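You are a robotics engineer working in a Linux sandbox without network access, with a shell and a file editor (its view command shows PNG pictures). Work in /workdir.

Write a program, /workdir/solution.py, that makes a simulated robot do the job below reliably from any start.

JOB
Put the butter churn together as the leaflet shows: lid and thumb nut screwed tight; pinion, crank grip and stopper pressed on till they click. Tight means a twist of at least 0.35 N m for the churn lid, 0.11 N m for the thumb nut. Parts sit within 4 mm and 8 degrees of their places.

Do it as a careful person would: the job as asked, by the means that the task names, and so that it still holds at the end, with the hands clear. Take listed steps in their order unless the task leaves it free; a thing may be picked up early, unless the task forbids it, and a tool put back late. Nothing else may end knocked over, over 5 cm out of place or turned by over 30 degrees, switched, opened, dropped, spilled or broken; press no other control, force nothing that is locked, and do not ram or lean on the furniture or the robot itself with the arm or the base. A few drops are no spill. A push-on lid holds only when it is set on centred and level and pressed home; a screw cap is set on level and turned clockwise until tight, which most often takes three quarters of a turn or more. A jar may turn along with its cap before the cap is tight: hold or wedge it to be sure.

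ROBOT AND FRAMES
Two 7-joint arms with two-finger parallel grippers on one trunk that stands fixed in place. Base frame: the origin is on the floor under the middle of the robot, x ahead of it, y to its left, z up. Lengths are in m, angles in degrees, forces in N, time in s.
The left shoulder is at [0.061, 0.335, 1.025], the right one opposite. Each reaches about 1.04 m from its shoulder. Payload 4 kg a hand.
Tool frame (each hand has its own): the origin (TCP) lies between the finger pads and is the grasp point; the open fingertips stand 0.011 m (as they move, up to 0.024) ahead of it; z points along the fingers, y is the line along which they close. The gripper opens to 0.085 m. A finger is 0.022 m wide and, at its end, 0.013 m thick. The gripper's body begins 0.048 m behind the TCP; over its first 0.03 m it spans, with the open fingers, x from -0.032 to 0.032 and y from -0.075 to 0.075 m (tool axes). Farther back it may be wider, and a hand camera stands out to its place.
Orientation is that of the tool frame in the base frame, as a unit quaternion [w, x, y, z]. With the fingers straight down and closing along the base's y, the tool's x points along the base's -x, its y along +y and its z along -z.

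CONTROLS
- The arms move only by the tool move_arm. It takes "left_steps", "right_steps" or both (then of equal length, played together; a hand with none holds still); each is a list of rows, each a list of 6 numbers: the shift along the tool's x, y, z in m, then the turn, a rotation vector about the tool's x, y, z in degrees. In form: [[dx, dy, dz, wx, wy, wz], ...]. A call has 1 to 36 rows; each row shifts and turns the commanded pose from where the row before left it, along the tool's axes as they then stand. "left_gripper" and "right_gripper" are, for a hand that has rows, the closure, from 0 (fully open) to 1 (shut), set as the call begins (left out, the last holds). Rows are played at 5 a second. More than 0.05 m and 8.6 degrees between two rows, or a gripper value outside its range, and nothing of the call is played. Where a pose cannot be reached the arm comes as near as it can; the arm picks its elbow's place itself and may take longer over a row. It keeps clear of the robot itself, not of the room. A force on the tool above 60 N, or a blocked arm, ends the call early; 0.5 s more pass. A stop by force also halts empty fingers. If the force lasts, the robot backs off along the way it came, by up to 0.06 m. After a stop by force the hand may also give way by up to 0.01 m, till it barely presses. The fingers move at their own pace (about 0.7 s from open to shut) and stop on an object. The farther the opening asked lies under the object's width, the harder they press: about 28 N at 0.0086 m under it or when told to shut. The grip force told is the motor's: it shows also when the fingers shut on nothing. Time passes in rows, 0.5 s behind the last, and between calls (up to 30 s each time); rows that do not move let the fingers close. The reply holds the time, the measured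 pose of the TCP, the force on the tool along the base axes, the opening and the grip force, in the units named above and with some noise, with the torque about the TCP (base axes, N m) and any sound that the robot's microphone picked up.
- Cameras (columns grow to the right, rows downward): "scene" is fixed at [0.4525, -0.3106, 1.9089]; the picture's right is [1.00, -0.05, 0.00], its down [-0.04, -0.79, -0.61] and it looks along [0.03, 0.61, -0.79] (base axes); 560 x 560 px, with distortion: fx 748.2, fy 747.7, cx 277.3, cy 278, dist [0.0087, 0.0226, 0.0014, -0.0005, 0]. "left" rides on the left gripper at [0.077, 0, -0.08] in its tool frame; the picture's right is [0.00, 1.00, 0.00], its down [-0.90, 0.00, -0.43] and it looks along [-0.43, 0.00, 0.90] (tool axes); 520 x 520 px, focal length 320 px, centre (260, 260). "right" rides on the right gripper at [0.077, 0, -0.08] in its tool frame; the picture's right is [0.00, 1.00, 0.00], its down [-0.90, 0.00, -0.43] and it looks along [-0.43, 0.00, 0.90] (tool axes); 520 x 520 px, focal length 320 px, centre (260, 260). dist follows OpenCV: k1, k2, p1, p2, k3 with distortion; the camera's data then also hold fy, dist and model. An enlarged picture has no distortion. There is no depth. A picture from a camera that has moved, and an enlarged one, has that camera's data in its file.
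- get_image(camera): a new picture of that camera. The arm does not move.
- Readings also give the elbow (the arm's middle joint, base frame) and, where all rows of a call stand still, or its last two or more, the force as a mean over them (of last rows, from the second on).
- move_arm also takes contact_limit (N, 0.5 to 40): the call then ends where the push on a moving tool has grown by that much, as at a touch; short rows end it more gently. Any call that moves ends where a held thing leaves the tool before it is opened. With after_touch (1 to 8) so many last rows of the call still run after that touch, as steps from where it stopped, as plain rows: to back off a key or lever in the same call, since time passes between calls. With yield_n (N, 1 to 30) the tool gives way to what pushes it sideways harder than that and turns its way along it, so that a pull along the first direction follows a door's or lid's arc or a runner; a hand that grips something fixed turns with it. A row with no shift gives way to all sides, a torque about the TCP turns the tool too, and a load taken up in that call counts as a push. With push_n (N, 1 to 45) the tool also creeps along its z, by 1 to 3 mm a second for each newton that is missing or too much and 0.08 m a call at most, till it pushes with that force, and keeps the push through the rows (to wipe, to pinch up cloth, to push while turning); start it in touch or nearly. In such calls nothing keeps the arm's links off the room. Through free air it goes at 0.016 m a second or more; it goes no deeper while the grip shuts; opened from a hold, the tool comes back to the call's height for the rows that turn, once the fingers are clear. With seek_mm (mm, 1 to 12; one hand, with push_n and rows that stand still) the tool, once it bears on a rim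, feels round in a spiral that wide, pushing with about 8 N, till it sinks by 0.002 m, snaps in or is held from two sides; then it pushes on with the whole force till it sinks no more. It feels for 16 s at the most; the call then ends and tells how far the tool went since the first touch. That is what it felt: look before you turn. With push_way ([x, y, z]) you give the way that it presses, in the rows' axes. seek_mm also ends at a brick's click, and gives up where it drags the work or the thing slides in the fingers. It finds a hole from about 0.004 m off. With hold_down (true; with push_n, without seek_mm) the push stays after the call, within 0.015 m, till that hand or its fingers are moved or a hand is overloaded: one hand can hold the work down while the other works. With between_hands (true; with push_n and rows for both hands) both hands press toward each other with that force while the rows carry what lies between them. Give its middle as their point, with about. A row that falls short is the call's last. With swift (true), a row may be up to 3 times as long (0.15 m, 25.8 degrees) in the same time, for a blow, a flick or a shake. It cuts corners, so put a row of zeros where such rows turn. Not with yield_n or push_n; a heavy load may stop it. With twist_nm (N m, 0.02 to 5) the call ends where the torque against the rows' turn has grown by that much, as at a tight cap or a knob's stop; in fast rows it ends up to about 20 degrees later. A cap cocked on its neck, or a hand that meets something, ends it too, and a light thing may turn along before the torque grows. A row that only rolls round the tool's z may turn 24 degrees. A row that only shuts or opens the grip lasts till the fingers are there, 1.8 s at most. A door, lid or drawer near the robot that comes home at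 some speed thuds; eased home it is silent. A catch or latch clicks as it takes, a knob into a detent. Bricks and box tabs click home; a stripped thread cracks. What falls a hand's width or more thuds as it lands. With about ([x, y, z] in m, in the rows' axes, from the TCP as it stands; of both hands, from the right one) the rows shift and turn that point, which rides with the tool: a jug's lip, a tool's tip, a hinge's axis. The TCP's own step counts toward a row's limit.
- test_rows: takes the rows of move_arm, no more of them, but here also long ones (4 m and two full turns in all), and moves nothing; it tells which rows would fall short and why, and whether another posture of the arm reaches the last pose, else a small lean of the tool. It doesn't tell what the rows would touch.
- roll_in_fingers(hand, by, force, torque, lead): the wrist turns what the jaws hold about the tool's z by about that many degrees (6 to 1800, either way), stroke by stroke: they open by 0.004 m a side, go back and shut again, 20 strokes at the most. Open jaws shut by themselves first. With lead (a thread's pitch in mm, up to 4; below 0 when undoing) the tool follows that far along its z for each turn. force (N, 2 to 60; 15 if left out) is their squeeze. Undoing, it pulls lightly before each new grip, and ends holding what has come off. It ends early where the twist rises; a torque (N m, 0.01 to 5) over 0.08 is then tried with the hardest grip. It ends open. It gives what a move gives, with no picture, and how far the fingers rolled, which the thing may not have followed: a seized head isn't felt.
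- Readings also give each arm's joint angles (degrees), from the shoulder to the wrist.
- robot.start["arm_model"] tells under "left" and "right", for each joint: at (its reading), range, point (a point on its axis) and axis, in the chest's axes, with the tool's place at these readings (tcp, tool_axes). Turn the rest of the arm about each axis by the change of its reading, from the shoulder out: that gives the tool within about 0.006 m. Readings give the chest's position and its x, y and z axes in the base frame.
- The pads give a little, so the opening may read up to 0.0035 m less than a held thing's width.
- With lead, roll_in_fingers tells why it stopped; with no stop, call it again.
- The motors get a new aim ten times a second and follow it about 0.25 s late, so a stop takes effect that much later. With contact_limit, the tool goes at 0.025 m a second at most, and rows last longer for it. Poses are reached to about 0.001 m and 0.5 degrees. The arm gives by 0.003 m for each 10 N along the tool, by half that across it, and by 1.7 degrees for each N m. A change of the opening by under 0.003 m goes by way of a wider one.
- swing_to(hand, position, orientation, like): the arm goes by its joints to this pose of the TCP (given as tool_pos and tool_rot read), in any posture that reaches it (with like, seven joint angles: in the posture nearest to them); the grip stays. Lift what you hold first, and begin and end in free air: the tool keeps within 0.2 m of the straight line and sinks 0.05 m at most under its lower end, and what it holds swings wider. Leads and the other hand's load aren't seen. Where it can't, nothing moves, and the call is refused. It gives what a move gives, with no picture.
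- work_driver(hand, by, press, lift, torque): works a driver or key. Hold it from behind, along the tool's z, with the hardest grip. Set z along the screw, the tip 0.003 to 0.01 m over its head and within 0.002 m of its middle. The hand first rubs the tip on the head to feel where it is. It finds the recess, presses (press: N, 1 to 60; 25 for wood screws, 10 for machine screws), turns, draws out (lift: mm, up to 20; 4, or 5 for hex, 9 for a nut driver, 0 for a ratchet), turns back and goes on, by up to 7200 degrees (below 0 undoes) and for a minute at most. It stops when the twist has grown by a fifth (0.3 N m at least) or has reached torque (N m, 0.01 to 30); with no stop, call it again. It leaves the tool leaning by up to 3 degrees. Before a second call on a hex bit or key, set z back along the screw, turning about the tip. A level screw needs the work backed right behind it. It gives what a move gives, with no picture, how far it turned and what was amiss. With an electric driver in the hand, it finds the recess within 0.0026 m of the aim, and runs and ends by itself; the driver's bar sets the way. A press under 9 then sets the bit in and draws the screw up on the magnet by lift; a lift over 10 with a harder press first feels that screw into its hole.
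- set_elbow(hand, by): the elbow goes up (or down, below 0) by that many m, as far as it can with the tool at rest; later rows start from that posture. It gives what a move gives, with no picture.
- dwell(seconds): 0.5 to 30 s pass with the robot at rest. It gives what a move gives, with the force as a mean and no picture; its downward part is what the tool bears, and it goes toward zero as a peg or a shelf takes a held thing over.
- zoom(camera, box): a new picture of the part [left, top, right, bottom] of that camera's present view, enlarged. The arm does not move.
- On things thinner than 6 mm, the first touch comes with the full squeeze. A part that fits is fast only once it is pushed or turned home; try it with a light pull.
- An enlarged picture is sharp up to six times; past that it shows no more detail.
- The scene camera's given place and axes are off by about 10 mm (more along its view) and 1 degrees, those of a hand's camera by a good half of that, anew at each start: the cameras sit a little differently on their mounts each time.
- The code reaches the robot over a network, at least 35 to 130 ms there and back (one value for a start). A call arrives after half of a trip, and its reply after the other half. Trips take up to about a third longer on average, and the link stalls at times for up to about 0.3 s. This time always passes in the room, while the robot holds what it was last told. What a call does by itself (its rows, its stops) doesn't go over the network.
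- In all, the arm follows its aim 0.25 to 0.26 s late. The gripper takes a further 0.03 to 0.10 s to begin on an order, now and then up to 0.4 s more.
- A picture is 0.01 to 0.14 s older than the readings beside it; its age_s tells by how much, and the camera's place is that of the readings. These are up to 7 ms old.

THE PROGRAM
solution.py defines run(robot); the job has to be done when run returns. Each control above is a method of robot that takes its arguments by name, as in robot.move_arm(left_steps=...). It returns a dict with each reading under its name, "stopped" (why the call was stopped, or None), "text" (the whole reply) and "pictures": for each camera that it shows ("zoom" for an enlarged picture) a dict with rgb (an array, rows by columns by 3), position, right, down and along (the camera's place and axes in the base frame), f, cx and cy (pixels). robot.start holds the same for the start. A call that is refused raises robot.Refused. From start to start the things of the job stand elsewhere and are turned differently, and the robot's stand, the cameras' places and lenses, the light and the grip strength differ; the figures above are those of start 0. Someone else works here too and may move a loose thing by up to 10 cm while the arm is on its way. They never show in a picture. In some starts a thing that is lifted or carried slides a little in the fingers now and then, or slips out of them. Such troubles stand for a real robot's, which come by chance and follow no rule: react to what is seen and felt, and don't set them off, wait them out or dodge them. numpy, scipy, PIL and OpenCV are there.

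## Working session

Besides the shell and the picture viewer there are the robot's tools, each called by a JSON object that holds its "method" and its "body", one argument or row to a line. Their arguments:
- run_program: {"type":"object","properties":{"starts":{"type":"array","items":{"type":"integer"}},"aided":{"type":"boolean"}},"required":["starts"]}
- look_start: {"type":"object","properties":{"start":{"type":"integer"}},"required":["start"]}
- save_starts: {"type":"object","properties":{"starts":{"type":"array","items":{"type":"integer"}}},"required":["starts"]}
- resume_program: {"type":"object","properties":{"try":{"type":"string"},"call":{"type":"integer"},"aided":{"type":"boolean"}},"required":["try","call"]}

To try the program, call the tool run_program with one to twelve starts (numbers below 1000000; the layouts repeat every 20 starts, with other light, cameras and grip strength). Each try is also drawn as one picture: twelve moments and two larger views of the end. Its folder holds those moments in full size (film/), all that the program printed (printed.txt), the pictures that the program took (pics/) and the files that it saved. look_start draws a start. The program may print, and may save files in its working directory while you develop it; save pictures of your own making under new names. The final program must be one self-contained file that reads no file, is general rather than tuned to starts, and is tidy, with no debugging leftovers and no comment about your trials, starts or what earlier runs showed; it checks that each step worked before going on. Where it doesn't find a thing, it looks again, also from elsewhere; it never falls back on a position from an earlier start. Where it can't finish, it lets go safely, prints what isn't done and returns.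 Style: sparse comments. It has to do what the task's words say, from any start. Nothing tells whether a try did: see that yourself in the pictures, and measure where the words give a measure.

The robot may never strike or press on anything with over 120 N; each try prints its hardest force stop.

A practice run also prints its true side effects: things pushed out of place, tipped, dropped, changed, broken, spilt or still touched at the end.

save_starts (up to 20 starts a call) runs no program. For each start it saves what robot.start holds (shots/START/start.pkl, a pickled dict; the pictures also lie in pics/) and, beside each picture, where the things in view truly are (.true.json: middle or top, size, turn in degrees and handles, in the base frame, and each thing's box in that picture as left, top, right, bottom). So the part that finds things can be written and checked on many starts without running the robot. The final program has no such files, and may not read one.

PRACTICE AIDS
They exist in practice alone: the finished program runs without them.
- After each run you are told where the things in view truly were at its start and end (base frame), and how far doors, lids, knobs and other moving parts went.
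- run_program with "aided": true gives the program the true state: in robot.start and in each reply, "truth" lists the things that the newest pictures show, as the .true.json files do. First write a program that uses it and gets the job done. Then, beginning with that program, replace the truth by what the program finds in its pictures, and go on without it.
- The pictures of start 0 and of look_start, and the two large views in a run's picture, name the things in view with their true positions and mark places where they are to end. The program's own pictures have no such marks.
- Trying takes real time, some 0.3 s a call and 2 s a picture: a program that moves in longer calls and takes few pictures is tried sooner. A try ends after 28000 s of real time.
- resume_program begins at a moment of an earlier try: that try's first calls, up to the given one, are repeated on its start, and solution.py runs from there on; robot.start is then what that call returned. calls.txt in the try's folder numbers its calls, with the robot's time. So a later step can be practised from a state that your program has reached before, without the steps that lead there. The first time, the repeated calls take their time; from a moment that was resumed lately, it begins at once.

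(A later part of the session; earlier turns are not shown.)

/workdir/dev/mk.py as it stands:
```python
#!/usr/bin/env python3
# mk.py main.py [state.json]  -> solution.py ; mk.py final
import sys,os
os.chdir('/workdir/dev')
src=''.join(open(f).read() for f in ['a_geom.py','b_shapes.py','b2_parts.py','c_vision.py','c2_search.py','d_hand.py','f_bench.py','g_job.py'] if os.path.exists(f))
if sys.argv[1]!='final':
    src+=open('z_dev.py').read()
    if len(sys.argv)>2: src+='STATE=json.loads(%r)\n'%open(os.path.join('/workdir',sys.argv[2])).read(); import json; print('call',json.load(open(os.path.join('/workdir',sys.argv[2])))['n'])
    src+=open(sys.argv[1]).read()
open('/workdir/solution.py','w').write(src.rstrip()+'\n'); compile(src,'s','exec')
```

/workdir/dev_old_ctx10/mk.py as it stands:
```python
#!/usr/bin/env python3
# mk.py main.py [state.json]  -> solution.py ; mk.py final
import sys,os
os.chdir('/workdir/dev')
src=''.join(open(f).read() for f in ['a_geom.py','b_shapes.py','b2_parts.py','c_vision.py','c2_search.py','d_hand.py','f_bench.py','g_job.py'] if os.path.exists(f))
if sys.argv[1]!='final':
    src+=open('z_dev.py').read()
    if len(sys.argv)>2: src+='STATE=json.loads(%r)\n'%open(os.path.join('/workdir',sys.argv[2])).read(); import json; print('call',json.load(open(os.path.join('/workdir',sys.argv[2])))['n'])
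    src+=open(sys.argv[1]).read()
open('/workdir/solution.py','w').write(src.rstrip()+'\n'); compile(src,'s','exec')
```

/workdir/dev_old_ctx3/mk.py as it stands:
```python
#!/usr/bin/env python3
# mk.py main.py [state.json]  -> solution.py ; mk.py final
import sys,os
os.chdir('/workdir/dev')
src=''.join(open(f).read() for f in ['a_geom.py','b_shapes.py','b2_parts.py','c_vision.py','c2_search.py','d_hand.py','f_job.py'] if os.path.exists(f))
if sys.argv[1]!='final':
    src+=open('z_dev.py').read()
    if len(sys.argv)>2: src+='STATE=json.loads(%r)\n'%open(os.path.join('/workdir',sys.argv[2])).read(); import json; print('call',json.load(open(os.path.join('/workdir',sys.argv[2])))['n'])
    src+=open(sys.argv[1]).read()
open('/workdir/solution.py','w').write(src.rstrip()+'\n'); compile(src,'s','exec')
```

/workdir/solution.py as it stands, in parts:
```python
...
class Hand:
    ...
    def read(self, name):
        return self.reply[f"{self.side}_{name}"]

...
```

{"method": "run_program", "body": {
  "starts": [308,309,310,311,312,313],
  "aided": true
}}

```text
start 308: the program ran to its end; ended at 223 s after 166 calls; force stops 0; side effects: none; picture: runs/072_start308/film.png
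truly, at the start (base frame, m): churn jar middle [0.551, 0.511, 0.802], turned -21.0 degrees; churn dasher middle [0.444, 0.679, 0.829], turned 41.0 degrees; shaft bush middle [0.344, 0.449, 0.75], turned 15.0 degrees; drive gear middle [0.309, 0.644, 0.752], turned 23.0 degrees; churn crank middle [0.485, 0.312, 0.756], turned -21.0 degrees; churn lid middle [0.678, 0.367, 0.782], turned 3.0 degrees; pinion gear middle [0.404, 0.586, 0.75], turned 19.0 degrees; thumb nut middle [0.585, 0.275, 0.751], turned 50.0 degrees; crank grip middle [0.783, 0.302, 0.762], turned 41.0 degrees; stopper middle [0.334, 0.731, 0.754], turned 74.0 degrees; dasher block middle [0.444, 0.679, 0.754], turned 41.0 degrees; churn leaflet middle [0.666, 0.752, 0.873], turned -57.0 degrees
truly, at the end (base frame, m): churn jar middle [0.549, 0.514, 0.802], turned -24.0 degrees; churn dasher middle [0.573, 0.503, 0.828], turned 17.0 degrees; shaft bush middle [0.344, 0.449, 0.75], turned 15.0 degrees; drive gear middle [0.309, 0.644, 0.752], turned 23.0 degrees; churn crank middle [0.485, 0.312, 0.756], turned -21.0 degrees; churn lid middle [0.574, 0.503, 0.896], turned -21.0 degrees; pinion gear middle [0.404, 0.586, 0.75], turned 19.0 degrees; thumb nut middle [0.585, 0.275, 0.751], turned 50.0 degrees; crank grip middle [0.783, 0.302, 0.762], turned 41.0 degrees; stopper middle [0.334, 0.731, 0.754], turned 74.0 degrees
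Stopped: lid only. Not fitted: bush, pinion, gear, crank, nut, grip, stopper
provoked 44; before jar -26 lid -23 z 0.896; after jar -3 lid 0 z 0.896; end jar -3 lid 0 z 0.896; lid@165:G lid only

start 309: the program ran to its end; ended at 207 s after 122 calls; force stops 0; side effects: none; picture: runs/072_start309/film.png
truly, at the start (base frame, m): churn jar middle [0.566, 0.522, 0.802], turned -57.0 degrees; churn dasher middle [0.426, 0.667, 0.829], turned 71.0 degrees; shaft bush middle [0.413, 0.554, 0.75], turned 51.0 degrees; drive gear middle [0.271, 0.625, 0.752], turned 43.0 degrees; churn crank middle [0.475, 0.358, 0.756], turned -34.0 degrees; churn lid middle [0.694, 0.343, 0.782], turned -5.0 degrees; pinion gear middle [0.416, 0.497, 0.75], turned 29.0 degrees; thumb nut middle [0.587, 0.222, 0.751], turned 35.0 degrees; crank grip middle [0.823, 0.304, 0.762], turned 22.0 degrees; stopper middle [0.39, 0.785, 0.754], turned 9.0 degrees; dasher block middle [0.426, 0.667, 0.754], turned 71.0 degrees
truly, at the end (base frame, m): churn jar middle [0.568, 0.522, 0.802], turned -59.0 degrees; churn dasher middle [0.582, 0.5, 0.828], turned 51.0 degrees; shaft bush middle [0.413, 0.554, 0.75], turned 51.0 degrees; drive gear middle [0.271, 0.625, 0.752], turned 43.0 degrees; churn crank middle [0.475, 0.358, 0.756], turned -34.0 degrees; churn lid middle [0.582, 0.5, 0.896], turned -57.0 degrees; pinion gear middle [0.416, 0.497, 0.75], turned 29.0 degrees; thumb nut middle [0.587, 0.222, 0.751], turned 35.0 degrees; crank grip middle [0.823, 0.304, 0.762], turned 22.0 degrees; stopper middle [0.39, 0.785, 0.754], turned 9.0 degrees; dasher block middle [0.426, 0.667, 0.754], turned 71.0 degrees
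Stopped: lid only. Not fitted: bush, pinion, gear, crank, nut, grip, stopper
provoked 20; before jar -14 lid -12 z 0.896; after jar -2 lid 0 z 0.896; end jar -2 lid 0 z 0.896; lid@121:G lid only

start 310: the program ran to its end; ended at 209 s after 150 calls; force stops 0; side effects: none; picture: runs/072_start310/film.png
truly, at the start (base frame, m): churn jar middle [0.562, 0.515, 0.802], turned -22.0 degrees; churn dasher middle [0.382, 0.588, 0.829], turned 64.0 degrees; shaft bush middle [0.425, 0.47, 0.75], turned 60.0 degrees; drive gear middle [0.287, 0.715, 0.752], turned 40.0 degrees; churn crank middle [0.471, 0.373, 0.756], turned -35.0 degrees; churn lid middle [0.687, 0.361, 0.782], turned -20.0 degrees; pinion gear middle [0.312, 0.634, 0.75], turned 38.0 degrees; thumb nut middle [0.654, 0.244, 0.751], turned 68.0 degrees; crank grip middle [0.618, 0.206, 0.762], turned 23.0 degrees; stopper middle [0.479, 0.684, 0.754], turned 15.0 degrees; dasher block middle [0.382, 0.588, 0.754], turned 64.0 degrees; churn leaflet middle [0.679, 0.695, 0.873], turned -46.0 degrees
truly, at the end (base frame, m): churn jar middle [0.559, 0.515, 0.802], turned -20.0 degrees; churn dasher middle [0.584, 0.505, 0.828], turned 50.0 degrees; shaft bush middle [0.425, 0.47, 0.75], turned 60.0 degrees; drive gear middle [0.287, 0.715, 0.752], turned 40.0 degrees; churn crank middle [0.471, 0.373, 0.756], turned -35.0 degrees; churn lid middle [0.584, 0.506, 0.896], turned -21.0 degrees; pinion gear middle [0.312, 0.634, 0.75], turned 38.0 degrees; thumb nut middle [0.654, 0.244, 0.751], turned 68.0 degrees; crank grip middle [0.618, 0.206, 0.762], turned 23.0 degrees; stopper middle [0.479, 0.684, 0.754], turned 15.0 degrees; dasher block middle [0.382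, 0.588, 0.754], turned 64.0 degrees
Stopped: lid only. Not fitted: bush, pinion, gear, crank, nut, grip, stopper
provoked 33; before jar -30 lid -31 z 0.896; after jar 2 lid 1 z 0.896; end jar 2 lid 1 z 0.896; lid@149:G lid only

start 311: the program ran to its end; ended at 392 s after 179 calls; force stops 0; side effects: none; picture: runs/072_start311/film.png
truly, at the start (base frame, m): churn jar middle [0.579, 0.514, 0.802], turned -38.0 degrees; churn dasher middle [0.437, 0.593, 0.829], turned 42.0 degrees; shaft bush middle [0.459, 0.49, 0.75], turned 18.0 degrees; drive gear middle [0.32, 0.637, 0.752], turned 66.0 degrees; churn crank middle [0.465, 0.374, 0.756], turned -42.0 degrees; churn lid middle [0.707, 0.355, 0.782], turned 3.0 degrees; pinion gear middle [0.307, 0.545, 0.75], turned 66.0 degrees; thumb nut middle [0.621, 0.277, 0.751], turned 54.0 degrees; crank grip middle [0.589, 0.205, 0.762], turned 70.0 degrees; stopper middle [0.372, 0.57, 0.754], turned 41.0 degrees; dasher block middle [0.437, 0.593, 0.754], turned 42.0 degrees; churn leaflet middle [0.743, 0.652, 0.873], turned -56.0 degrees
truly, at the end (base frame, m): churn jar middle [0.578, 0.515, 0.802], turned -39.0 degrees; churn dasher middle [0.599, 0.498, 0.828], turned 101.0 degrees; shaft bush middle [0.459, 0.49, 0.75], turned 18.0 degrees; drive gear middle [0.32, 0.637, 0.752], turned 66.0 degrees; churn crank middle [0.465, 0.374, 0.756], turned -42.0 degrees; churn lid middle [0.599, 0.498, 0.896], turned -39.0 degrees; pinion gear middle [0.307, 0.545, 0.75], turned 66.0 degrees; thumb nut middle [0.621, 0.277, 0.751], turned 54.0 degrees; crank grip middle [0.589, 0.205, 0.762], turned 70.0 degrees; stopper middle [0.372, 0.57, 0.754], turned 41.0 degrees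; dasher block middle [0.437, 0.593, 0.754], turned 42.0 degrees
Stopped: lid only. Not fitted: bush, pinion, gear, crank, nut, grip, stopper
dasher@57:L it left the fingers; dasher@96:T it did not stay on its seat; provoked 16; before jar -9 lid -10 z 0.896; after jar 0 lid 0 z 0.896; end jar 0 lid 0 z 0.896; lid@178:G lid only

start 312: the program ran to its end; ended at 196 s after 132 calls; force stops 0; side effects: none; picture: runs/072_start312/film.png
truly, at the start (base frame, m): churn jar middle [0.483, 0.508, 0.802], turned -36.0 degrees; churn dasher middle [0.451, 0.698, 0.829], turned 68.0 degrees; shaft bush middle [0.349, 0.447, 0.75], turned 69.0 degrees; drive gear middle [0.242, 0.561, 0.752], turned 51.0 degrees; churn crank middle [0.562, 0.341, 0.756], turned -55.0 degrees; churn lid middle [0.698, 0.417, 0.782], turned -35.0 degrees; pinion gear middle [0.309, 0.531, 0.75], turned 9.0 degrees; thumb nut middle [0.642, 0.264, 0.751], turned 31.0 degrees; crank grip middle [0.636, 0.187, 0.762], turned 42.0 degrees; stopper middle [0.369, 0.611, 0.754], turned 44.0 degrees; dasher block middle [0.451, 0.698, 0.754], turned 68.0 degrees; churn leaflet middle [0.674, 0.758, 0.873], turned -50.0 degrees
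truly, at the end (base frame, m): churn jar middle [0.483, 0.508, 0.802], turned -38.0 degrees; churn dasher middle [0.504, 0.492, 0.828], turned 54.0 degrees; shaft bush middle [0.349, 0.447, 0.75], turned 69.0 degrees; drive gear middle [0.242, 0.561, 0.752], turned 51.0 degrees; churn crank middle [0.562, 0.341, 0.756], turned -55.0 degrees; churn lid middle [0.504, 0.492, 0.896], turned -36.0 degrees; pinion gear middle [0.309, 0.531, 0.75], turned 9.0 degrees; thumb nut middle [0.642, 0.264, 0.751], turned 31.0 degrees; crank grip middle [0.636, 0.187, 0.762], turned 42.0 degrees; stopper middle [0.369, 0.611, 0.754], turned 44.0 degrees
Stopped: lid only. Not fitted: bush, pinion, gear, crank, nut, grip, stopper
provoked 28; before jar -23 lid -22 z 0.896; after jar -2 lid 0 z 0.896; end jar -2 lid 0 z 0.896; lid@131:G lid only

start 313: the program ran to its end; ended at 220 s after 134 calls; force stops 0; side effects: none; picture: runs/072_start313/film.png
truly, at the start (base frame, m): churn jar middle [0.535, 0.504, 0.802], turned -31.0 degrees; churn dasher middle [0.431, 0.663, 0.829], turned 17.0 degrees; shaft bush middle [0.362, 0.416, 0.75], turned 52.0 degrees; drive gear middle [0.361, 0.601, 0.752], turned 43.0 degrees; churn crank middle [0.446, 0.369, 0.756], turned -50.0 degrees; churn lid middle [0.68, 0.384, 0.782], turned -36.0 degrees; pinion gear middle [0.329, 0.521, 0.75], turned 37.0 degrees; thumb nut middle [0.603, 0.23, 0.751], turned 82.0 degrees; crank grip middle [0.783, 0.247, 0.762], turned 18.0 degrees; stopper middle [0.305, 0.657, 0.754], turned 62.0 degrees; dasher block middle [0.431, 0.663, 0.754], turned 17.0 degrees; churn leaflet middle [0.697, 0.749, 0.873], turned -31.0 degrees
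truly, at the end (base frame, m): churn jar middle [0.537, 0.506, 0.802], turned -34.0 degrees; churn dasher middle [0.559, 0.491, 0.828], turned -5.0 degrees; shaft bush middle [0.362, 0.416, 0.75], turned 52.0 degrees; drive gear middle [0.361, 0.601, 0.752], turned 43.0 degrees; churn crank middle [0.446, 0.369, 0.756], turned -50.0 degrees; churn lid middle [0.559, 0.491, 0.896], turned -32.0 degrees; pinion gear middle [0.329, 0.521, 0.75], turned 37.0 degrees; thumb nut middle [0.603, 0.23, 0.751], turned 82.0 degrees; crank grip middle [0.783, 0.247, 0.762], turned 18.0 degrees; stopper middle [0.305, 0.657, 0.754], turned 62.0 degrees; dasher block middle [0.431, 0.663, 0.754], turned 17.0 degrees
Stopped: lid only. Not fitted: bush, pinion, gear, crank, nut, grip, stopper
lid@99:T the churn is not where it wa; provoked 38; before jar -33 lid -31 z 0.896; after jar -4 lid -1 z 0.896; end jar -3 lid -1 z 0.896; lid@133:G lid only
```

```bash
cd /workdir && rm -rf runs/072*/pics && python3 dev/mk.py final && wc solution.py && awk 'length>120' solution.py | wc -l && python3 -m pyflakes solution.py 2>&1 | head; sed -n 1,420p solution.py
```

```text
 1803 10210 84980 solution.py
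0
python3.13: No module named pyflakes
"""Puts the butter churn together with the left hand, in the leaflet's order."""
from copy import copy
from contextlib import suppress
from functools import lru_cache

import cv2
import numpy as np
from scipy.ndimage import gaussian_filter1d
from scipy.optimize import least_squares
from scipy.spatial.transform import Rotation

MM = 0.001
UP = np.array([0.0, 0.0, 1.0])


# ---------------------------------------------------------------- geometry

def turn(axis, degrees):
    return Rotation.from_rotvec(np.asarray(axis, float) * degrees, degrees=True).as_matrix()


def spin(degrees):
    return turn(UP, degrees)


def wrap(angle, period=360.0):
    return (angle + period / 2) % period - period / 2


def unit(v):
    return v / np.linalg.norm(v, axis=-1, keepdims=True)


def bearing(v):
    return float(np.degrees(np.arctan2(v[1], v[0])))


def angle_between(a, b):
    return float(np.degrees(np.arccos(np.clip(unit(a) @ unit(b), -1, 1))))


def hinge_between(a, b):
    """The axis about which direction `a` turns toward `b`."""
    across = np.cross(a, b)
    return unit(across) if np.linalg.norm(across) > 1e-6 else np.array([1.0, 0, 0])


class Pose:
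    def __init__(self, p=(0, 0, 0), R=None):
        self.p = np.array(p, float)
        self.R = np.eye(3) if R is None else np.array(R, float)

    def __matmul__(self, other):
        return Pose(self.p + self.R @ other.p, self.R @ other.R)

    def __call__(self, points):
        return np.asarray(points) @ self.R.T + self.p

    def inv(self):
        return Pose(-self.R.T @ self.p, self.R.T)

    def shifted(self, d):
        return Pose(self.p + d, self.R)

    def raised(self, dz):
        return self.shifted(UP * dz)

    def at_height(self, z):
        return self.raised(z - self.p[2])

    def turned(self, R, pivot):
        return Pose(pivot + R @ (self.p - pivot), R @ self.R)

    @property
    def axis(self):
        return self.R[:, 2]

    @property
    def yaw(self):
        return bearing(self.R[:, 0])

    @property
    def tilt(self):
        return angle_between(self.axis, UP)


def small_move(v):
    return Pose(v[:3], Rotation.from_rotvec(v[3:]).as_matrix())


# ------------------------------------------------------------------ shapes

def line_samples(a, b, gap):
    n = max(1, int(np.linalg.norm(b - a) / gap + 0.5))
    s = (np.arange(n)[:, None] + 0.5) / n
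    return a + s * (b - a), np.tile(unit(b - a), (n, 1))


class Lathe:
    """A turned solid. Outline and bore are (radius, height) lists in mm, from the bottom up."""

    def __init__(self, outline, bore=(), at=(0, 0, 0), R=None, clear=False, smooth=False):
        self.outline = np.array(outline, float) * MM
        self.bore = np.array(bore, float).reshape(-1, 2) * MM
        self.pose = Pose(np.array(at) * MM, R)
        self.clear, self.smooth = clear, smooth

    def contains(self, P):
        r, z = np.hypot(P[..., 0], P[..., 1]), P[..., 2]
        hit = r < np.interp(z, self.outline[:, 1], self.outline[:, 0], 0, 0)
        if len(self.bore):
            hit &= r >= np.interp(z, self.bore[:, 1], self.bore[:, 0], 0, 0)
        return hit

    def rings(self, gap, profile):
        for r, z in profile:
            a = np.linspace(0, 2 * np.pi, max(10, int(2 * np.pi * r / gap)), endpoint=False)
            c, s = np.cos(a), np.sin(a)
            yield np.column_stack([r * c, r * s, z + 0 * a]), np.column_stack([-s, c, 0 * a])

    def skin(self, gap):
        return np.vstack([p for p, _ in self.rings(gap, self.outline)])

    def rims(self, gap):
        return () if self.smooth else self.rings(gap, np.vstack([self.outline, self.bore]))

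    def flanks(self, eye, gap):
        away = max(np.hypot(eye[0], eye[1]), 1e-6)
        for (r0, z0), (r1, z1) in zip(self.outline, self.outline[1:]):
            if z1 - z0 < 1e-4:
                continue
            cos = (r0 + (r1 - r0) / (z1 - z0) * (eye[2] - z0)) / away
            for side in (-1, 1) if abs(cos) < 1 else ():
                a = np.arctan2(eye[1], eye[0]) + side * np.arccos(cos)
                d = np.array([np.cos(a), np.sin(a), 0])
                yield line_samples(r0 * d + z0 * UP, r1 * d + z1 * UP, gap)


class Prism:
    """A star-shaped polygon in mm, drawn up between two heights."""

    def __init__(self, corners, z0, z1, at=(0, 0, 0), R=None, bore=0, upright_edges=True):
        self.corners = np.column_stack([np.array(corners, float) * MM, np.zeros(len(corners))])
        self.z, self.bore = (z0 * MM, z1 * MM), bore * MM
        self.pose = Pose(np.array(at) * MM, R)
        self.clear, self.upright_edges = False, upright_edges
        rim = np.vstack([np.linspace(a, b, 30, endpoint=False) for a, b in self.sides()])
        angles = np.arctan2(rim[:, 1], rim[:, 0])
        self.radius = np.interp(np.linspace(-np.pi, np.pi, 1441), angles,
                                np.hypot(rim[:, 0], rim[:, 1]), period=2 * np.pi)

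    def sides(self):
        return zip(self.corners, np.roll(self.corners, -1, axis=0))

    def contains(self, P):
        hit = (P[..., 2] > self.z[0]) & (P[..., 2] < self.z[1])
        x, y = P[hit][:, 0], P[hit][:, 1]
        r = np.hypot(x, y)
        hit[hit] = (r < self.radius[(np.arctan2(y, x) * 720 / np.pi + 720.5).astype(int)]) & (r >= self.bore)
        return hit

    def skin(self, gap):
        return np.vstack([self.corners + z * UP for z in self.z])

    def flanks(self, eye, gap):
        return ()

    def rims(self, gap):
        for a, b in self.sides():
            for z in self.z:
                yield line_samples(a + z * UP, b + z * UP, gap)
            if self.upright_edges:
                yield line_samples(a + self.z[0] * UP, a + self.z[1] * UP, 2 * gap)


def box(length, width, z0, z1, at=(0, 0, 0), R=None):
    x, y = length / 2, width / 2
    return Prism([(x, y), (-x, y), (-x, -y), (x, -y)], z0, z1, at, R)


def glass_tube(radius, *path):
    """Straight pieces between (x, z) points."""
    return [Lathe([(radius, 0), (radius, np.hypot(x1 - x0, z1 - z0))], at=(x0, 0, z0), clear=True, smooth=True,
                  R=turn((0, 1, 0), bearing((z1 - z0, x1 - x0)))) for (x0, z0), (x1, z1) in zip(path, path[1:])]


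def cog(count, root, tip, foot, crest, z0, z1, bore=0):
    """A toothed disc; foot and crest are a tooth's widths as shares of the pitch."""
    tooth = ((-foot, root), (-crest, tip), (crest, tip), (foot, root))
    polar = [(2 * np.pi * (k + share / 2) / count, r) for k in range(count) for share, r in tooth]
    return [Prism([(r * np.cos(a), r * np.sin(a)) for a, r in polar], z0, z1, bore=bore, upright_edges=False),
            Lathe([(tip - 0.1, z0), (tip - 0.1, z1)], clear=True, smooth=True)]


class Shape:
    """Solids that make up one thing; it looks the same after a turn by `period` degrees (0: round)."""

    def __init__(self, solids, period=0, middle=None):
        self.solids, self.period = solids, period
        self.skins = [s.pose(s.skin(3 * MM)) for s in solids]
        self.skin = np.vstack(self.skins)
        self.middle = (self.skin.min(0) + self.skin.max(0)) / 2 if middle is None else np.multiply(middle, MM)
        self.reach = np.linalg.norm(self.skin - self.middle, axis=1).max()
        self.height = self.skin[:, 2].max()

    def contains(self, P):
        hit = np.zeros(P.shape[:-1], bool)
        near = np.einsum("...i,...i", P - self.middle, P - self.middle) < self.reach ** 2
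        Q = P[near]
        hit[near] = np.any([s.contains(s.pose.inv()(Q)) for s in self.solids if not s.clear], axis=0)
        return hit

    def hides(self, P, eye, start=0.7 * MM):
        length = min(np.linalg.norm(P - self.middle, axis=1).max() + self.reach, 0.25)
        steps = start + length * np.linspace(0, 1, 60) ** 1.7
        return self.contains(P[:, None] + unit(eye - P)[:, None] * steps[:, None]).any(axis=1)

    @lru_cache(maxsize=64)
    def rims(self, gap):
        found = [(s.pose(p), t @ s.pose.R.T) for s in self.solids for p, t in s.rims(gap)]
        return tuple(np.vstack(part) for part in zip(*found))

    @lru_cache(maxsize=8)
    def edges_from(self, eye, gap):
        found = [(s.pose(p), t @ s.pose.R.T) for s in self.solids for p, t in s.flanks(s.pose.inv()(eye), gap)]
        P, T = (np.vstack(part) for part in zip(self.rims(gap), *found))
        shown = ~self.hides(P + unit(eye - P) * 0.3 * MM + 0.1 * MM * unit(P - self.middle), eye)
        return P[shown], T[shown]

    def edges(self, eye, gap):
        """Points and directions of the edges that show from `eye`, in the shape's own frame."""
        return self.edges_from(tuple(np.round(eye / 0.004) * 0.004), gap)


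# ------------------------------------------------------------------- parts

HANDLE = ((-60, 27), (-91, 27), (-100, 38), (-100, 74), (-91, 85), (-60, 85))
SHAPES = {
    "jar": Shape([Lathe([(12.8, 5), (12.8, 30.4)], [(4.2, 5), (4.2, 26.1), (8.1, 30.4)]),
                  Lathe([(55.4, 72.4)], clear=True),
                  Lathe([(44.8, 125)], [(40.8, 125)], clear=True),
                  Lathe([(55.5, 3), (55.5, 92)], clear=True, smooth=True),
                  *glass_tube(7.2, *HANDLE)], 360, middle=(0, 0, 64)),
    "block": Shape([Lathe([(27.9, 0), (27.9, 7.6), (15.9, 7.6), (15.9, 28)], [(4.5, 8), (4.5, 28)])]),
    "dasher": Shape([Lathe([(2.6, 0), (3.9, 1.5), (3.9, 160.7), (2.7, 162)])] + [
        box(62, 5.8, z, z + 24, R=spin(a)) for z, a in ((26, 0), (26, 90), (58, 45), (58, 135))], 90),
    "lid": Shape([Lathe([(50.1, 0), (50.1, 17.6), (15, 17.6), (15, 32.7)],
                        [(47, 0), (46, 14), (8.1, 14), (8.1, 31.3), (9.4, 32.7)]),
                  Lathe([(12, 17.6), (12, 28.7)], [(7.4, 17.6), (7.4, 27.3), (8.7, 28.7)], at=(-33, 0, 0)),
                  Lathe([(10.9, 17.6), (10.9, 41.5), (4, 41.5), (4, 84), (3, 85)], at=(36.5, 0, 0)),
                  box(20, 21, 17.6, 32, at=(25, 0, 0))], 360),
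    "bush": Shape([Lathe([(7.1, 0), (8.6, 1.5), (8.6, 12), (13.4, 12), (13.4, 20)],
                         [(5.8, 0), (4.3, 1.5), (4.3, 20)])]),
    "pinion": Shape([Lathe([(9.35, 0), (9.35, 18.1), (8, 20)], [(5.7, 0), (4.1, 1.6), (4.1, 12)]),
                     *cog(10, 9.35, 11.1, 0.7, 0.24, 0, 8.1, bore=6)], 36),
    "gear": Shape([Lathe([(11, 8), (11, 25)], [(4.3, 8), (4.3, 25)]),
                   *cog(26, 24.7, 26.9, 0.79, 0.24, 0, 8, bore=4.3)], 360 / 26),
    "crank": Shape([Lathe([(11, 0), (11, 12)], [(5.3, 0), (4.2, 1), (4.2, 12)]),
                    Lathe([(10.9, 0), (10.9, 12), (4, 12), (4, 30.4), (2.4, 32)], at=(60, 0, 0)),
                    box(44, 13.4, 0.4, 11.4, at=(30, 0, 0))], 360),
    "nut": Shape([Lathe([(8.9, 0), (8.9, 8.9)], [(5.5, 0), (4, 1.5), (4, 8.9)]),
                  *cog(12, 12.85, 13.8, 0.98, 0.22, 8.9, 22)], 30),
    "grip": Shape([Lathe([(9.5, 0), (9.5, 21.7), (13, 29.1), (13, 38.5), (7.9, 44)],
                         [(5.5, 0), (4.1, 1.5), (4.1, 20)])]),
    "stopper": Shape([Lathe([(5.9, 0), (7.3, 1.5), (7.3, 10), (10.45, 10), (10.45, 26), (8.8, 28)])]),
}

# The top of the dasher's shaft as it shows from -x: only the far half of its rim stands out.
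SHAFT_END = Shape([Lathe([(3.9, 148), (3.9, 159.8), (2.5, 162)], smooth=True),
                   Prism([3.9 * spin(a)[:2, 0] for a in range(-80, 81, 8)], 159.8, 159.8, upright_edges=False)])


class Part:
    """How a part is handled; lengths in mm, angles in degrees.

    hold:   the width between the pads, and the x and z of the fingertips on the upright part
    waist:  the same for the part that has fallen over, with the point that the pads are to cover
    slack:  how far it may sit askew and off centre in the fingers and still be fitted
    rights: the tilt from which it settles upright
    rests:  its other ways to lie, as turns about its own z and then about y
    """

    def __init__(self, hold, waist, slack, rights, rests):
        self.width, self.tips = hold[0] * MM, np.array([hold[1], 0, hold[2]]) * MM
        self.waist_width, self.waist = waist[0] * MM, np.array([waist[1], 0, waist[2]]) * MM
        self.skew, self.offset, self.rights = slack[0], slack[1] * MM, rights
        self.rests = [turn((0, 1, 0), tilt) @ spin(roll) for roll, tilt in rests]
        self.lying = rests[0][1]


PARTS = {
    "dasher": Part((8, 0, 130), (8, 0, 140), (62, 99), -1, [(0, 102), (45, 78), (22, 90), (-22, 90)]),
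    "lid": Part((30, 0, 20.5), (30, 0, 29), (5, 3), 40, [(0, 99)]),
    "bush": Part((26.8, 0, 13), (26.8, 0, 16), (20, 6), 12, [(0, 90), (0, 65), (0, 180)]),
    "pinion": Part((18.7, 0, 9.5), (18.7, 0, 14.5), (20, 6), 20, [(0, 90), (18, 90), (0, 180)]),
    "gear": Part((22, 0, 11), (50, 0, 4), (20, 6), 56, [(0, 130), (0, 90), (0, 180)]),
    "crank": Part((14, 25, 2), (8, 60, 27), (10, 8), 32, [(90, 90), (-90, 90)]),
    "nut": Part((27.7, 0, 10), (27.7, 0, 15.5), (4, 1.8), 16, [(0, 90), (15, 90), (0, 63), (15, 63), (0, 180)]),
    "grip": Part((26, 0, 24), (26, 0, 33), (35, 6), 8, [(0, 84), (0, 180)]),
    "stopper": Part((21, 0, 12), (21, 0, 18), (20, 6), 8, [(0, 90), (0, 180)]),
}
ORDER = tuple(PARTS)
PRESSED, SCREWED = ("pinion", "grip", "stopper"), ("lid", "nut")
LID_TWIST, NUT_TWIST = 0.5, 0.165
POST_PLAY = 14  # degrees that the lid's post turns in the fingers before its rib catches
BLOCK_FOOT, LID_TIGHT, NUT_PITCH, NUT_TRAVEL = 8 * MM, 113 * MM, 1.25, 6.5 * MM

# What each part goes on, where it comes to rest in that thing's frame and how far it slides on (mm).
SEATS = {"dasher": ("jar", (0, 0, 6.5), 24), "lid": ("jar", (0, 0, 118.5), 36), "bush": ("lid", (0, 0, 20.7), 35),
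         "pinion": ("lid", (0, 0, 41), 15), "gear": ("lid", (36.5, 0, 41), 44), "crank": ("lid", (36.5, 0, 66), 19),
         "nut": ("lid", (36.5, 0, 85), 0), "grip": ("crank", (60, 0, 12), 20), "stopper": ("lid", (-33, 0, 18.7), 10)}

# The radius of each thing's patch in a picture (mm), and the least and most of its `colour_of`.
LOOKS = {"jar": (66, (-0.1, -0.06, -9, -9), (0.02, 0.06, 9, 9)),
         "dasher": (34, (0.1, 0.18, -9, -9), (0.26, 0.42, 9, 9)),
         "lid": (50, (-0.35, -0.9, -9, -9), (0.0, -0.25, 9, 9)),
         "bush": (17, (-0.05, -0.06, 0.05, -9), (0.06, 0.08, 9, 9)),
         "pinion": (15, (0.0, 0.05, -0.7, -9), (0.3, 1.0, 9, -0.3)),
         "gear": (29, (0.3, 0.0, -9, -9), (9, 0.9, 9, 9)),
         "crank": (15, (-0.06, -0.06, -9, -9), (0.07, 0.09, 9, 9)),
         "nut": (17, (-0.04, -0.06, -9, -9), (0.1, 0.1, -0.4, 9)),
         "grip": (17, (0.2, 0.26, -9, -9), (0.36, 0.46, -0.5, 9)),
         "stopper": (15, (0.08, 0.58, -0.4, -0.15), (0.32, 9, 9, 9))}


def lid_with(names):
    """The lid and those of the parts whose looks hardly change as they turn on it, as one shape."""
    solids = list(SHAPES["lid"].solids)
    for name in {"bush", "pinion", "gear", "stopper"}.intersection(names):
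        for solid in map(copy, SHAPES[name].solids):
            solid.pose = Pose(np.multiply(SEATS[name][1], MM)) @ solid.pose
            solids.append(solid)
    return Shape(solids, 360)


# ------------------------------------------------------------------ vision

CAMERA = Pose((0.077, 0, -0.08), turn((0, 1, 0), -25.47) @ spin(90))
EDGE_CONTRAST = 0.015
ENOUGH_POINTS = 64  # a fit of fewer edge points scores less


class View:
    """A hand camera's picture, taken with the TCP at `tcp`; its pose is corrected by the mounting error `mount`."""

    def __init__(self, picture, tcp, mount):
        axes = Rotation.from_matrix(np.column_stack([picture[k] for k in ("right", "down", "along")])).as_matrix()
        self.tool = Pose(tcp, axes @ CAMERA.R.T)
        self.told = self.tool @ CAMERA
        self.pose = self.told @ mount
        self.f, self.centre = picture["f"], np.array([picture["cx"], picture["cy"]]) - 0.5
        self.tone = np.log(cv2.GaussianBlur(np.asarray(picture["rgb"], np.float32), (0, 0), 0.9) + 25)
        self.size = np.array(self.tone.shape[1::-1])
        self.screens, self.shade = [], []

    def gradients(self):
        return [cv2.Sobel(self.tone, cv2.CV_32F, *d) / 8 for d in ((1, 0), (0, 1))]

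    def project(self, X):
        C = (np.asarray(X) - self.pose.p) @ self.pose.R
        return self.centre + self.f * C[..., :2] / np.maximum(C[..., 2:], 1e-3)

    def rays(self, U):
        U = (np.asarray(U, float) - self.centre) / self.f
        return np.concatenate([U, np.ones_like(U[..., :1])], axis=-1) @ self.pose.R.T

    def on_plane(self, U, z):
        d = self.rays(U)
        return self.pose.p + d * (z - self.pose.p[2]) / d[..., 2:]

    def scale(self, X):
        return self.f / ((X - self.pose.p) @ self.pose.axis)

    def sample(self, image, U):
        flat = np.asarray(U, np.float32).reshape(-1, U.shape[-2], 2)
        out = cv2.remap(image, flat, None, cv2.INTER_LINEAR, borderMode=cv2.BORDER_REPLICATE)
        return out.reshape(U.shape[:-1] + image.shape[2:])

    def silhouette(self, things):
        mask = np.zeros(self.tone.shape[:2], np.uint8)
        for shape, pose in things:
            for skin in shape.skins:
                X = pose(skin)
                X = X[(X - self.pose.p) @ self.pose.axis > 0.004]
                if len(X):
                    cv2.fillConvexPoly(mask, cv2.convexHull(self.project(X).round().astype(np.int32)), 1)
        return mask

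    def screen(self, things):
        """Note what may hide other things: first the fingers."""
        self.screens = things
        self.shade = [self.silhouette([thing]) > 0 for thing in things]

    def sees(self, X, margin=3):
        U = self.project(X)
        seen = ((U > margin) & (U < self.size - 1 - margin)).all(axis=1)
        u, v = np.clip(U, 0, self.size - 1).astype(int).T
        for (shape, pose), shade in zip(self.screens, self.shade):
            doubt, back = seen & shade[v, u], pose.inv()
            if doubt.any():
                seen[doubt] = ~shape.hides(back(X[doubt]), back(self.pose.p))
        return seen

    def outline(self, shape, pose, gap):
        """The shape's edges as they should show: points in its frame, pixels and pixel normals."""
        P, T = shape.edges(pose.inv()(self.pose.p), gap)
        X = pose(P)
        U = self.project(X)
        along = self.project(pose(P + 1e-4 * T)) - U
        keep = self.sees(X) & (np.linalg.norm(along, axis=1) > 2e-5 * self.scale(X))
        return P[keep], U[keep], unit(along[keep])[:, ::-1] * [1, -1]

    def contrast(self, U, N, span):
        """Edge strength along each normal, at whole pixels from -span to span."""
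        steps = np.arange(-span - 1, span + 2)[:, None]
        line = U[:, None] + N[:, None] * steps
        side = N[:, None, ::-1] * [1.5, -1.5]
        tone = sum(self.sample(self.tone, line + k * side) for k in (-1, 0, 1)) / 3
        change = (tone[:, 2:] - tone[:, :-2]) / 2
        grey = change.mean(axis=2, keepdims=True)
```

```bash
cd /workdir && grep -n "#" solution.py | cut -c1-150; echo; grep -n '"""' solution.py | sed -n '16,200p' | cut -c1-150; echo; grep -nEi "start |trial|run [0-9]|debug|truth|open\(|pickle|todo" solution.py | cut -c1-140; python3 - <<'EOF'
import ast,re
src=open('/workdir/solution.py').read(); t=ast.parse(src)
names=set()
for n in ast.walk(t):
    if isinstance(n,(ast.FunctionDef,ast.ClassDef)): names.add(n.name)
for n in t.body:
    if isinstance(n,ast.Assign):
        for x in ast.walk(n.targets[0]):
            if isinstance(x,ast.Name): names.add(x.id)
    if isinstance(n,(ast.Import,ast.ImportFrom)):
        for a in n.names: names.add(a.asname or a.name)
print('unused:',[n for n in names if len(re.findall(r'\b'+n+r'\b',src))<2 and not n.startswith('__')])
EOF
```

```text
16:# ---------------------------------------------------------------- geometry
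91:# ------------------------------------------------------------------ shapes
235:# ------------------------------------------------------------------- parts
268:# The top of the dasher's shaft as it shows from -x: only the far half of its rim stands out.
305:POST_PLAY = 14  # degrees that the lid's post turns in the fingers before its rib catches
308:# What each part goes on, where it comes to rest in that thing's frame and how far it slides on (mm).
313:# The radius of each thing's patch in a picture (mm), and the least and most of its `colour_of`.
336:# ------------------------------------------------------------------ vision
340:ENOUGH_POINTS = 64  # a fit of fewer edge points scores less
514:# ------------------------------------------------------------------ search
684:# -------------------------------------------------------------------- hand
961:# --------------------------------------------------------------- the bench
1022:    # ---- moving about
1104:    # ---- looking
1222:    # ---- picking up and putting down
1403:# ----------------------------------------------------------------- the job
1441:    # ---- looking at the churn
1547:    # ---- fitting

425:        """Edge directions as doubled angles, their length the edge's weight, spread over `pitch` pixels."""
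433:        """For each edge point the offset to the likeliest edge near it, and that edge's weight."""
459:    """Pull the shape's edges onto the pictures' edges.
462:    """
497:    """Try the shape's outline at every shift within `reach` along the first two `axes`."""
524:    """Red against green, yellow against blue, and brightness."""
529:    """Masks of the large, plain, grey parts of a wide picture and of what the largest of them spans."""
541:    """The middles and radii of a mask's round patches, largest first; in pixels."""
548:    """Places and radii of whatever stands on the bare table, or at its edge, and is not among the `known`."""
573:    """The pose turned about the upright through its middle, by up to `swing` degrees either way."""
583:    """The best fit within `reach` (m, sideways) and `swing` (degrees) of any of the guesses."""
593:    """The thing with its middle over `point`, turned by R and lying on `floor`; the dasher stands in its block."""
600:    """The best fit of a thing that rests near `point`, upright or, if it may have `fallen`, in any way."""
613:    """A fit with one side resting on something else; it has to be clearly better to count."""
621:    """How clearly the handle shows, and the jar's heading; its edges are faint, but it is greener than the table."""
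636:    """Whether any patch of the picture has about the thing's hue."""
644:    """The thing's tint, and the tone of its darker reds, against what lies round it."""
655:    """The fit's score, less what is wrong with its colour and what is hidden of it."""
664:    """The camera's mounting error and the table's height, from fits of still things in many pictures."""
697:    """Fingers down; `lean` tips them away from the camera's side."""
702:    """How far the fingertips stand ahead of the TCP."""
715:    """Opposite corners of boxes about the pads, the rest of the hand and the points `load`; tool frame."""
740:    """The tool drawn back along its axis until it is that much higher."""
757:    """Where the elbow is when it stands out as far as it can toward `way`."""
769:    """The hand's yaw against the arm's own bearing; the wrist's range is about -340 to 0."""
774:    """Whether the hand can come down to this pose and go back up."""
787:    """Poses after `a` up to `b`, turning the way that the wrist can."""
796:    """The nearest pose that the arm can take: less lean toward the shoulder, else nearer or farther."""
811:    """Poses that draw the tool back along its axis, as far as the arm lets it."""
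816:    """A step did not go as planned; it can be begun afresh."""
820:    """What the hand held has left it."""
824:    """The arm came only as near as it could."""
828:    """The job cannot be finished."""
832:    """One arm. Rows count from the commanded pose, so `aim` keeps an estimate of it."""
865:        """Returns why the rows ended early, if that is a stop which `options` ask for."""
894:        """Rows through the poses of `path`, each at most `speed` m and `rate` degrees."""
918:        """Rows that turn the tool about the upright through `pivot`."""
923:        """Run a nut down between the fingers; whether it came to a stop."""
934:        """A shoulder that stands the wrong way round soon meets its stop; swing to `tool` in the usual posture."""
947:        """A picture of `size` m about `point`, or of the camera's whole view."""
982:    """Fingers down, with the camera a little on the robot's side of `point`."""
988:    """Knows where things are, and moves the hand and what it holds among them."""
1006:        """Note where a thing is; the churn moves as one, and the block with the dasher that stands in it."""
1029:        """Rise only as far as the things on the way ask: a load plumb, an empty hand along its axis."""
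1060:        """Go to `goal`; empty fingers take the `opening` on the way."""
1072:        """Whether a leaning hand would put wrist or elbow near the other hand, or outside the known free space."""
1078:        """How good a place this is for the hand: room about it, the camera on the robot's side, little lean."""
1091:        """The best of the (cost, tool, opening, ...) options for the hand, which may touch the things `but`."""
1117:        """Find a loose part afresh from close by."""
1131:        """Whatever may be one of `names` in the view from there, as (likeness, name, pose, view)."""
1150:        """Look for things from one place after another, until each is surely recognised."""
1184:        """Find out how the camera sits on the hand, from views of the small parts from several sides."""
1202:        """Measure how the held part sits in the fingers; it may have slid, swung or rolled between them."""
1242:        """A crank with something against its arm has to be taken by its pin and moved first."""
1255:        """Ways to close on a point of a fallen part, with the hand leaning `toward` that bearing or away from it."""
1266:        """The hand leans far toward the part's top, so as to lean the other way in standing it up.
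1268:        A part that lies against something may have to be taken by its ends and moved first."""
1324:        """Carry the held part through `places` until it is stopped."""
1328:        """Clear spots between the places where things stood at first, the best first."""
1349:        """How hard it would be to lean toward the held part's top, once it lies there."""
1356:        """Upright if the hand can lean that far, else lying so that it can lean far in the next grasp."""
1378:        """Lower the held part over a clear spot, however it hangs, and let go where it touches."""
1413:        """The lid and the crank are to end pointing away from the handle, the gear's teeth between the pinion's."""
1426:        """For a far seat the hand has to lean."""
1444:        """What the hand holds may hide the handle, so the jar is taken to have kept its heading."""
1450:        """Look down on the churn from one side after another, however it may have been moved or turned."""
1475:        """Look down on the jar from one side after another, until its heading is beyond doubt."""
1486:        """The dasher leans a little in its bearing; under the lid only the end of its shaft shows."""
1499:        """Go above a seat and sight the churn, which work on it may have dragged."""
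1505:        """The best fit of a part on its seat, fast or still loose; the dasher may lean, the crank droops."""
1536:        """A part that fell near the churn may have landed on its seat."""
1550:        """Bring the held part near `place`, but so that it does not hide `target` from the camera."""
1562:        """Slide the held part onto its seat."""
1587:        """Lower the held part from `over`; whether it came to bear on its seat."""
1626:        """Turn a little further and tell the twist.
1628:        Pressing down keeps the jar from turning along; giving way sideways keeps it flat on its foot."""
1636:        """Unpressed, a jar that has turned along follows its tight lid back."""
1671:        """Whether it gets tight; one reading of the twist is too noisy to go by."""
1695:        """The nut drags the crank round; fingers that close about its pin bring it back."""
1714:        """Make the part on its seat fast, let go of it and see that it stays there."""
1731:        """Lift a part that seems to sit badly on the churn; if it does not come away, it is fast on its seat."""
1738:        """Do what comes next for this part."""
1783:        """Put down what is held and take the hand clear."""

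215:        steps = start + length * np.linspace(0, 1, 60) ** 1.7
589:    return best(refine([view], shape, start.pose, freedom, widths=widths) for start in starts[:4])
1217:                                           (1.5, 1, 0.8, 0.4, 0.3)) for start in starts[:4]])
unused: []
```

```bash
cd /workdir && cp solution.py dev/final_073.py && df -h . | tail -1
```

```text
/dev/vda        252G  3.6G   78G   5% /
```

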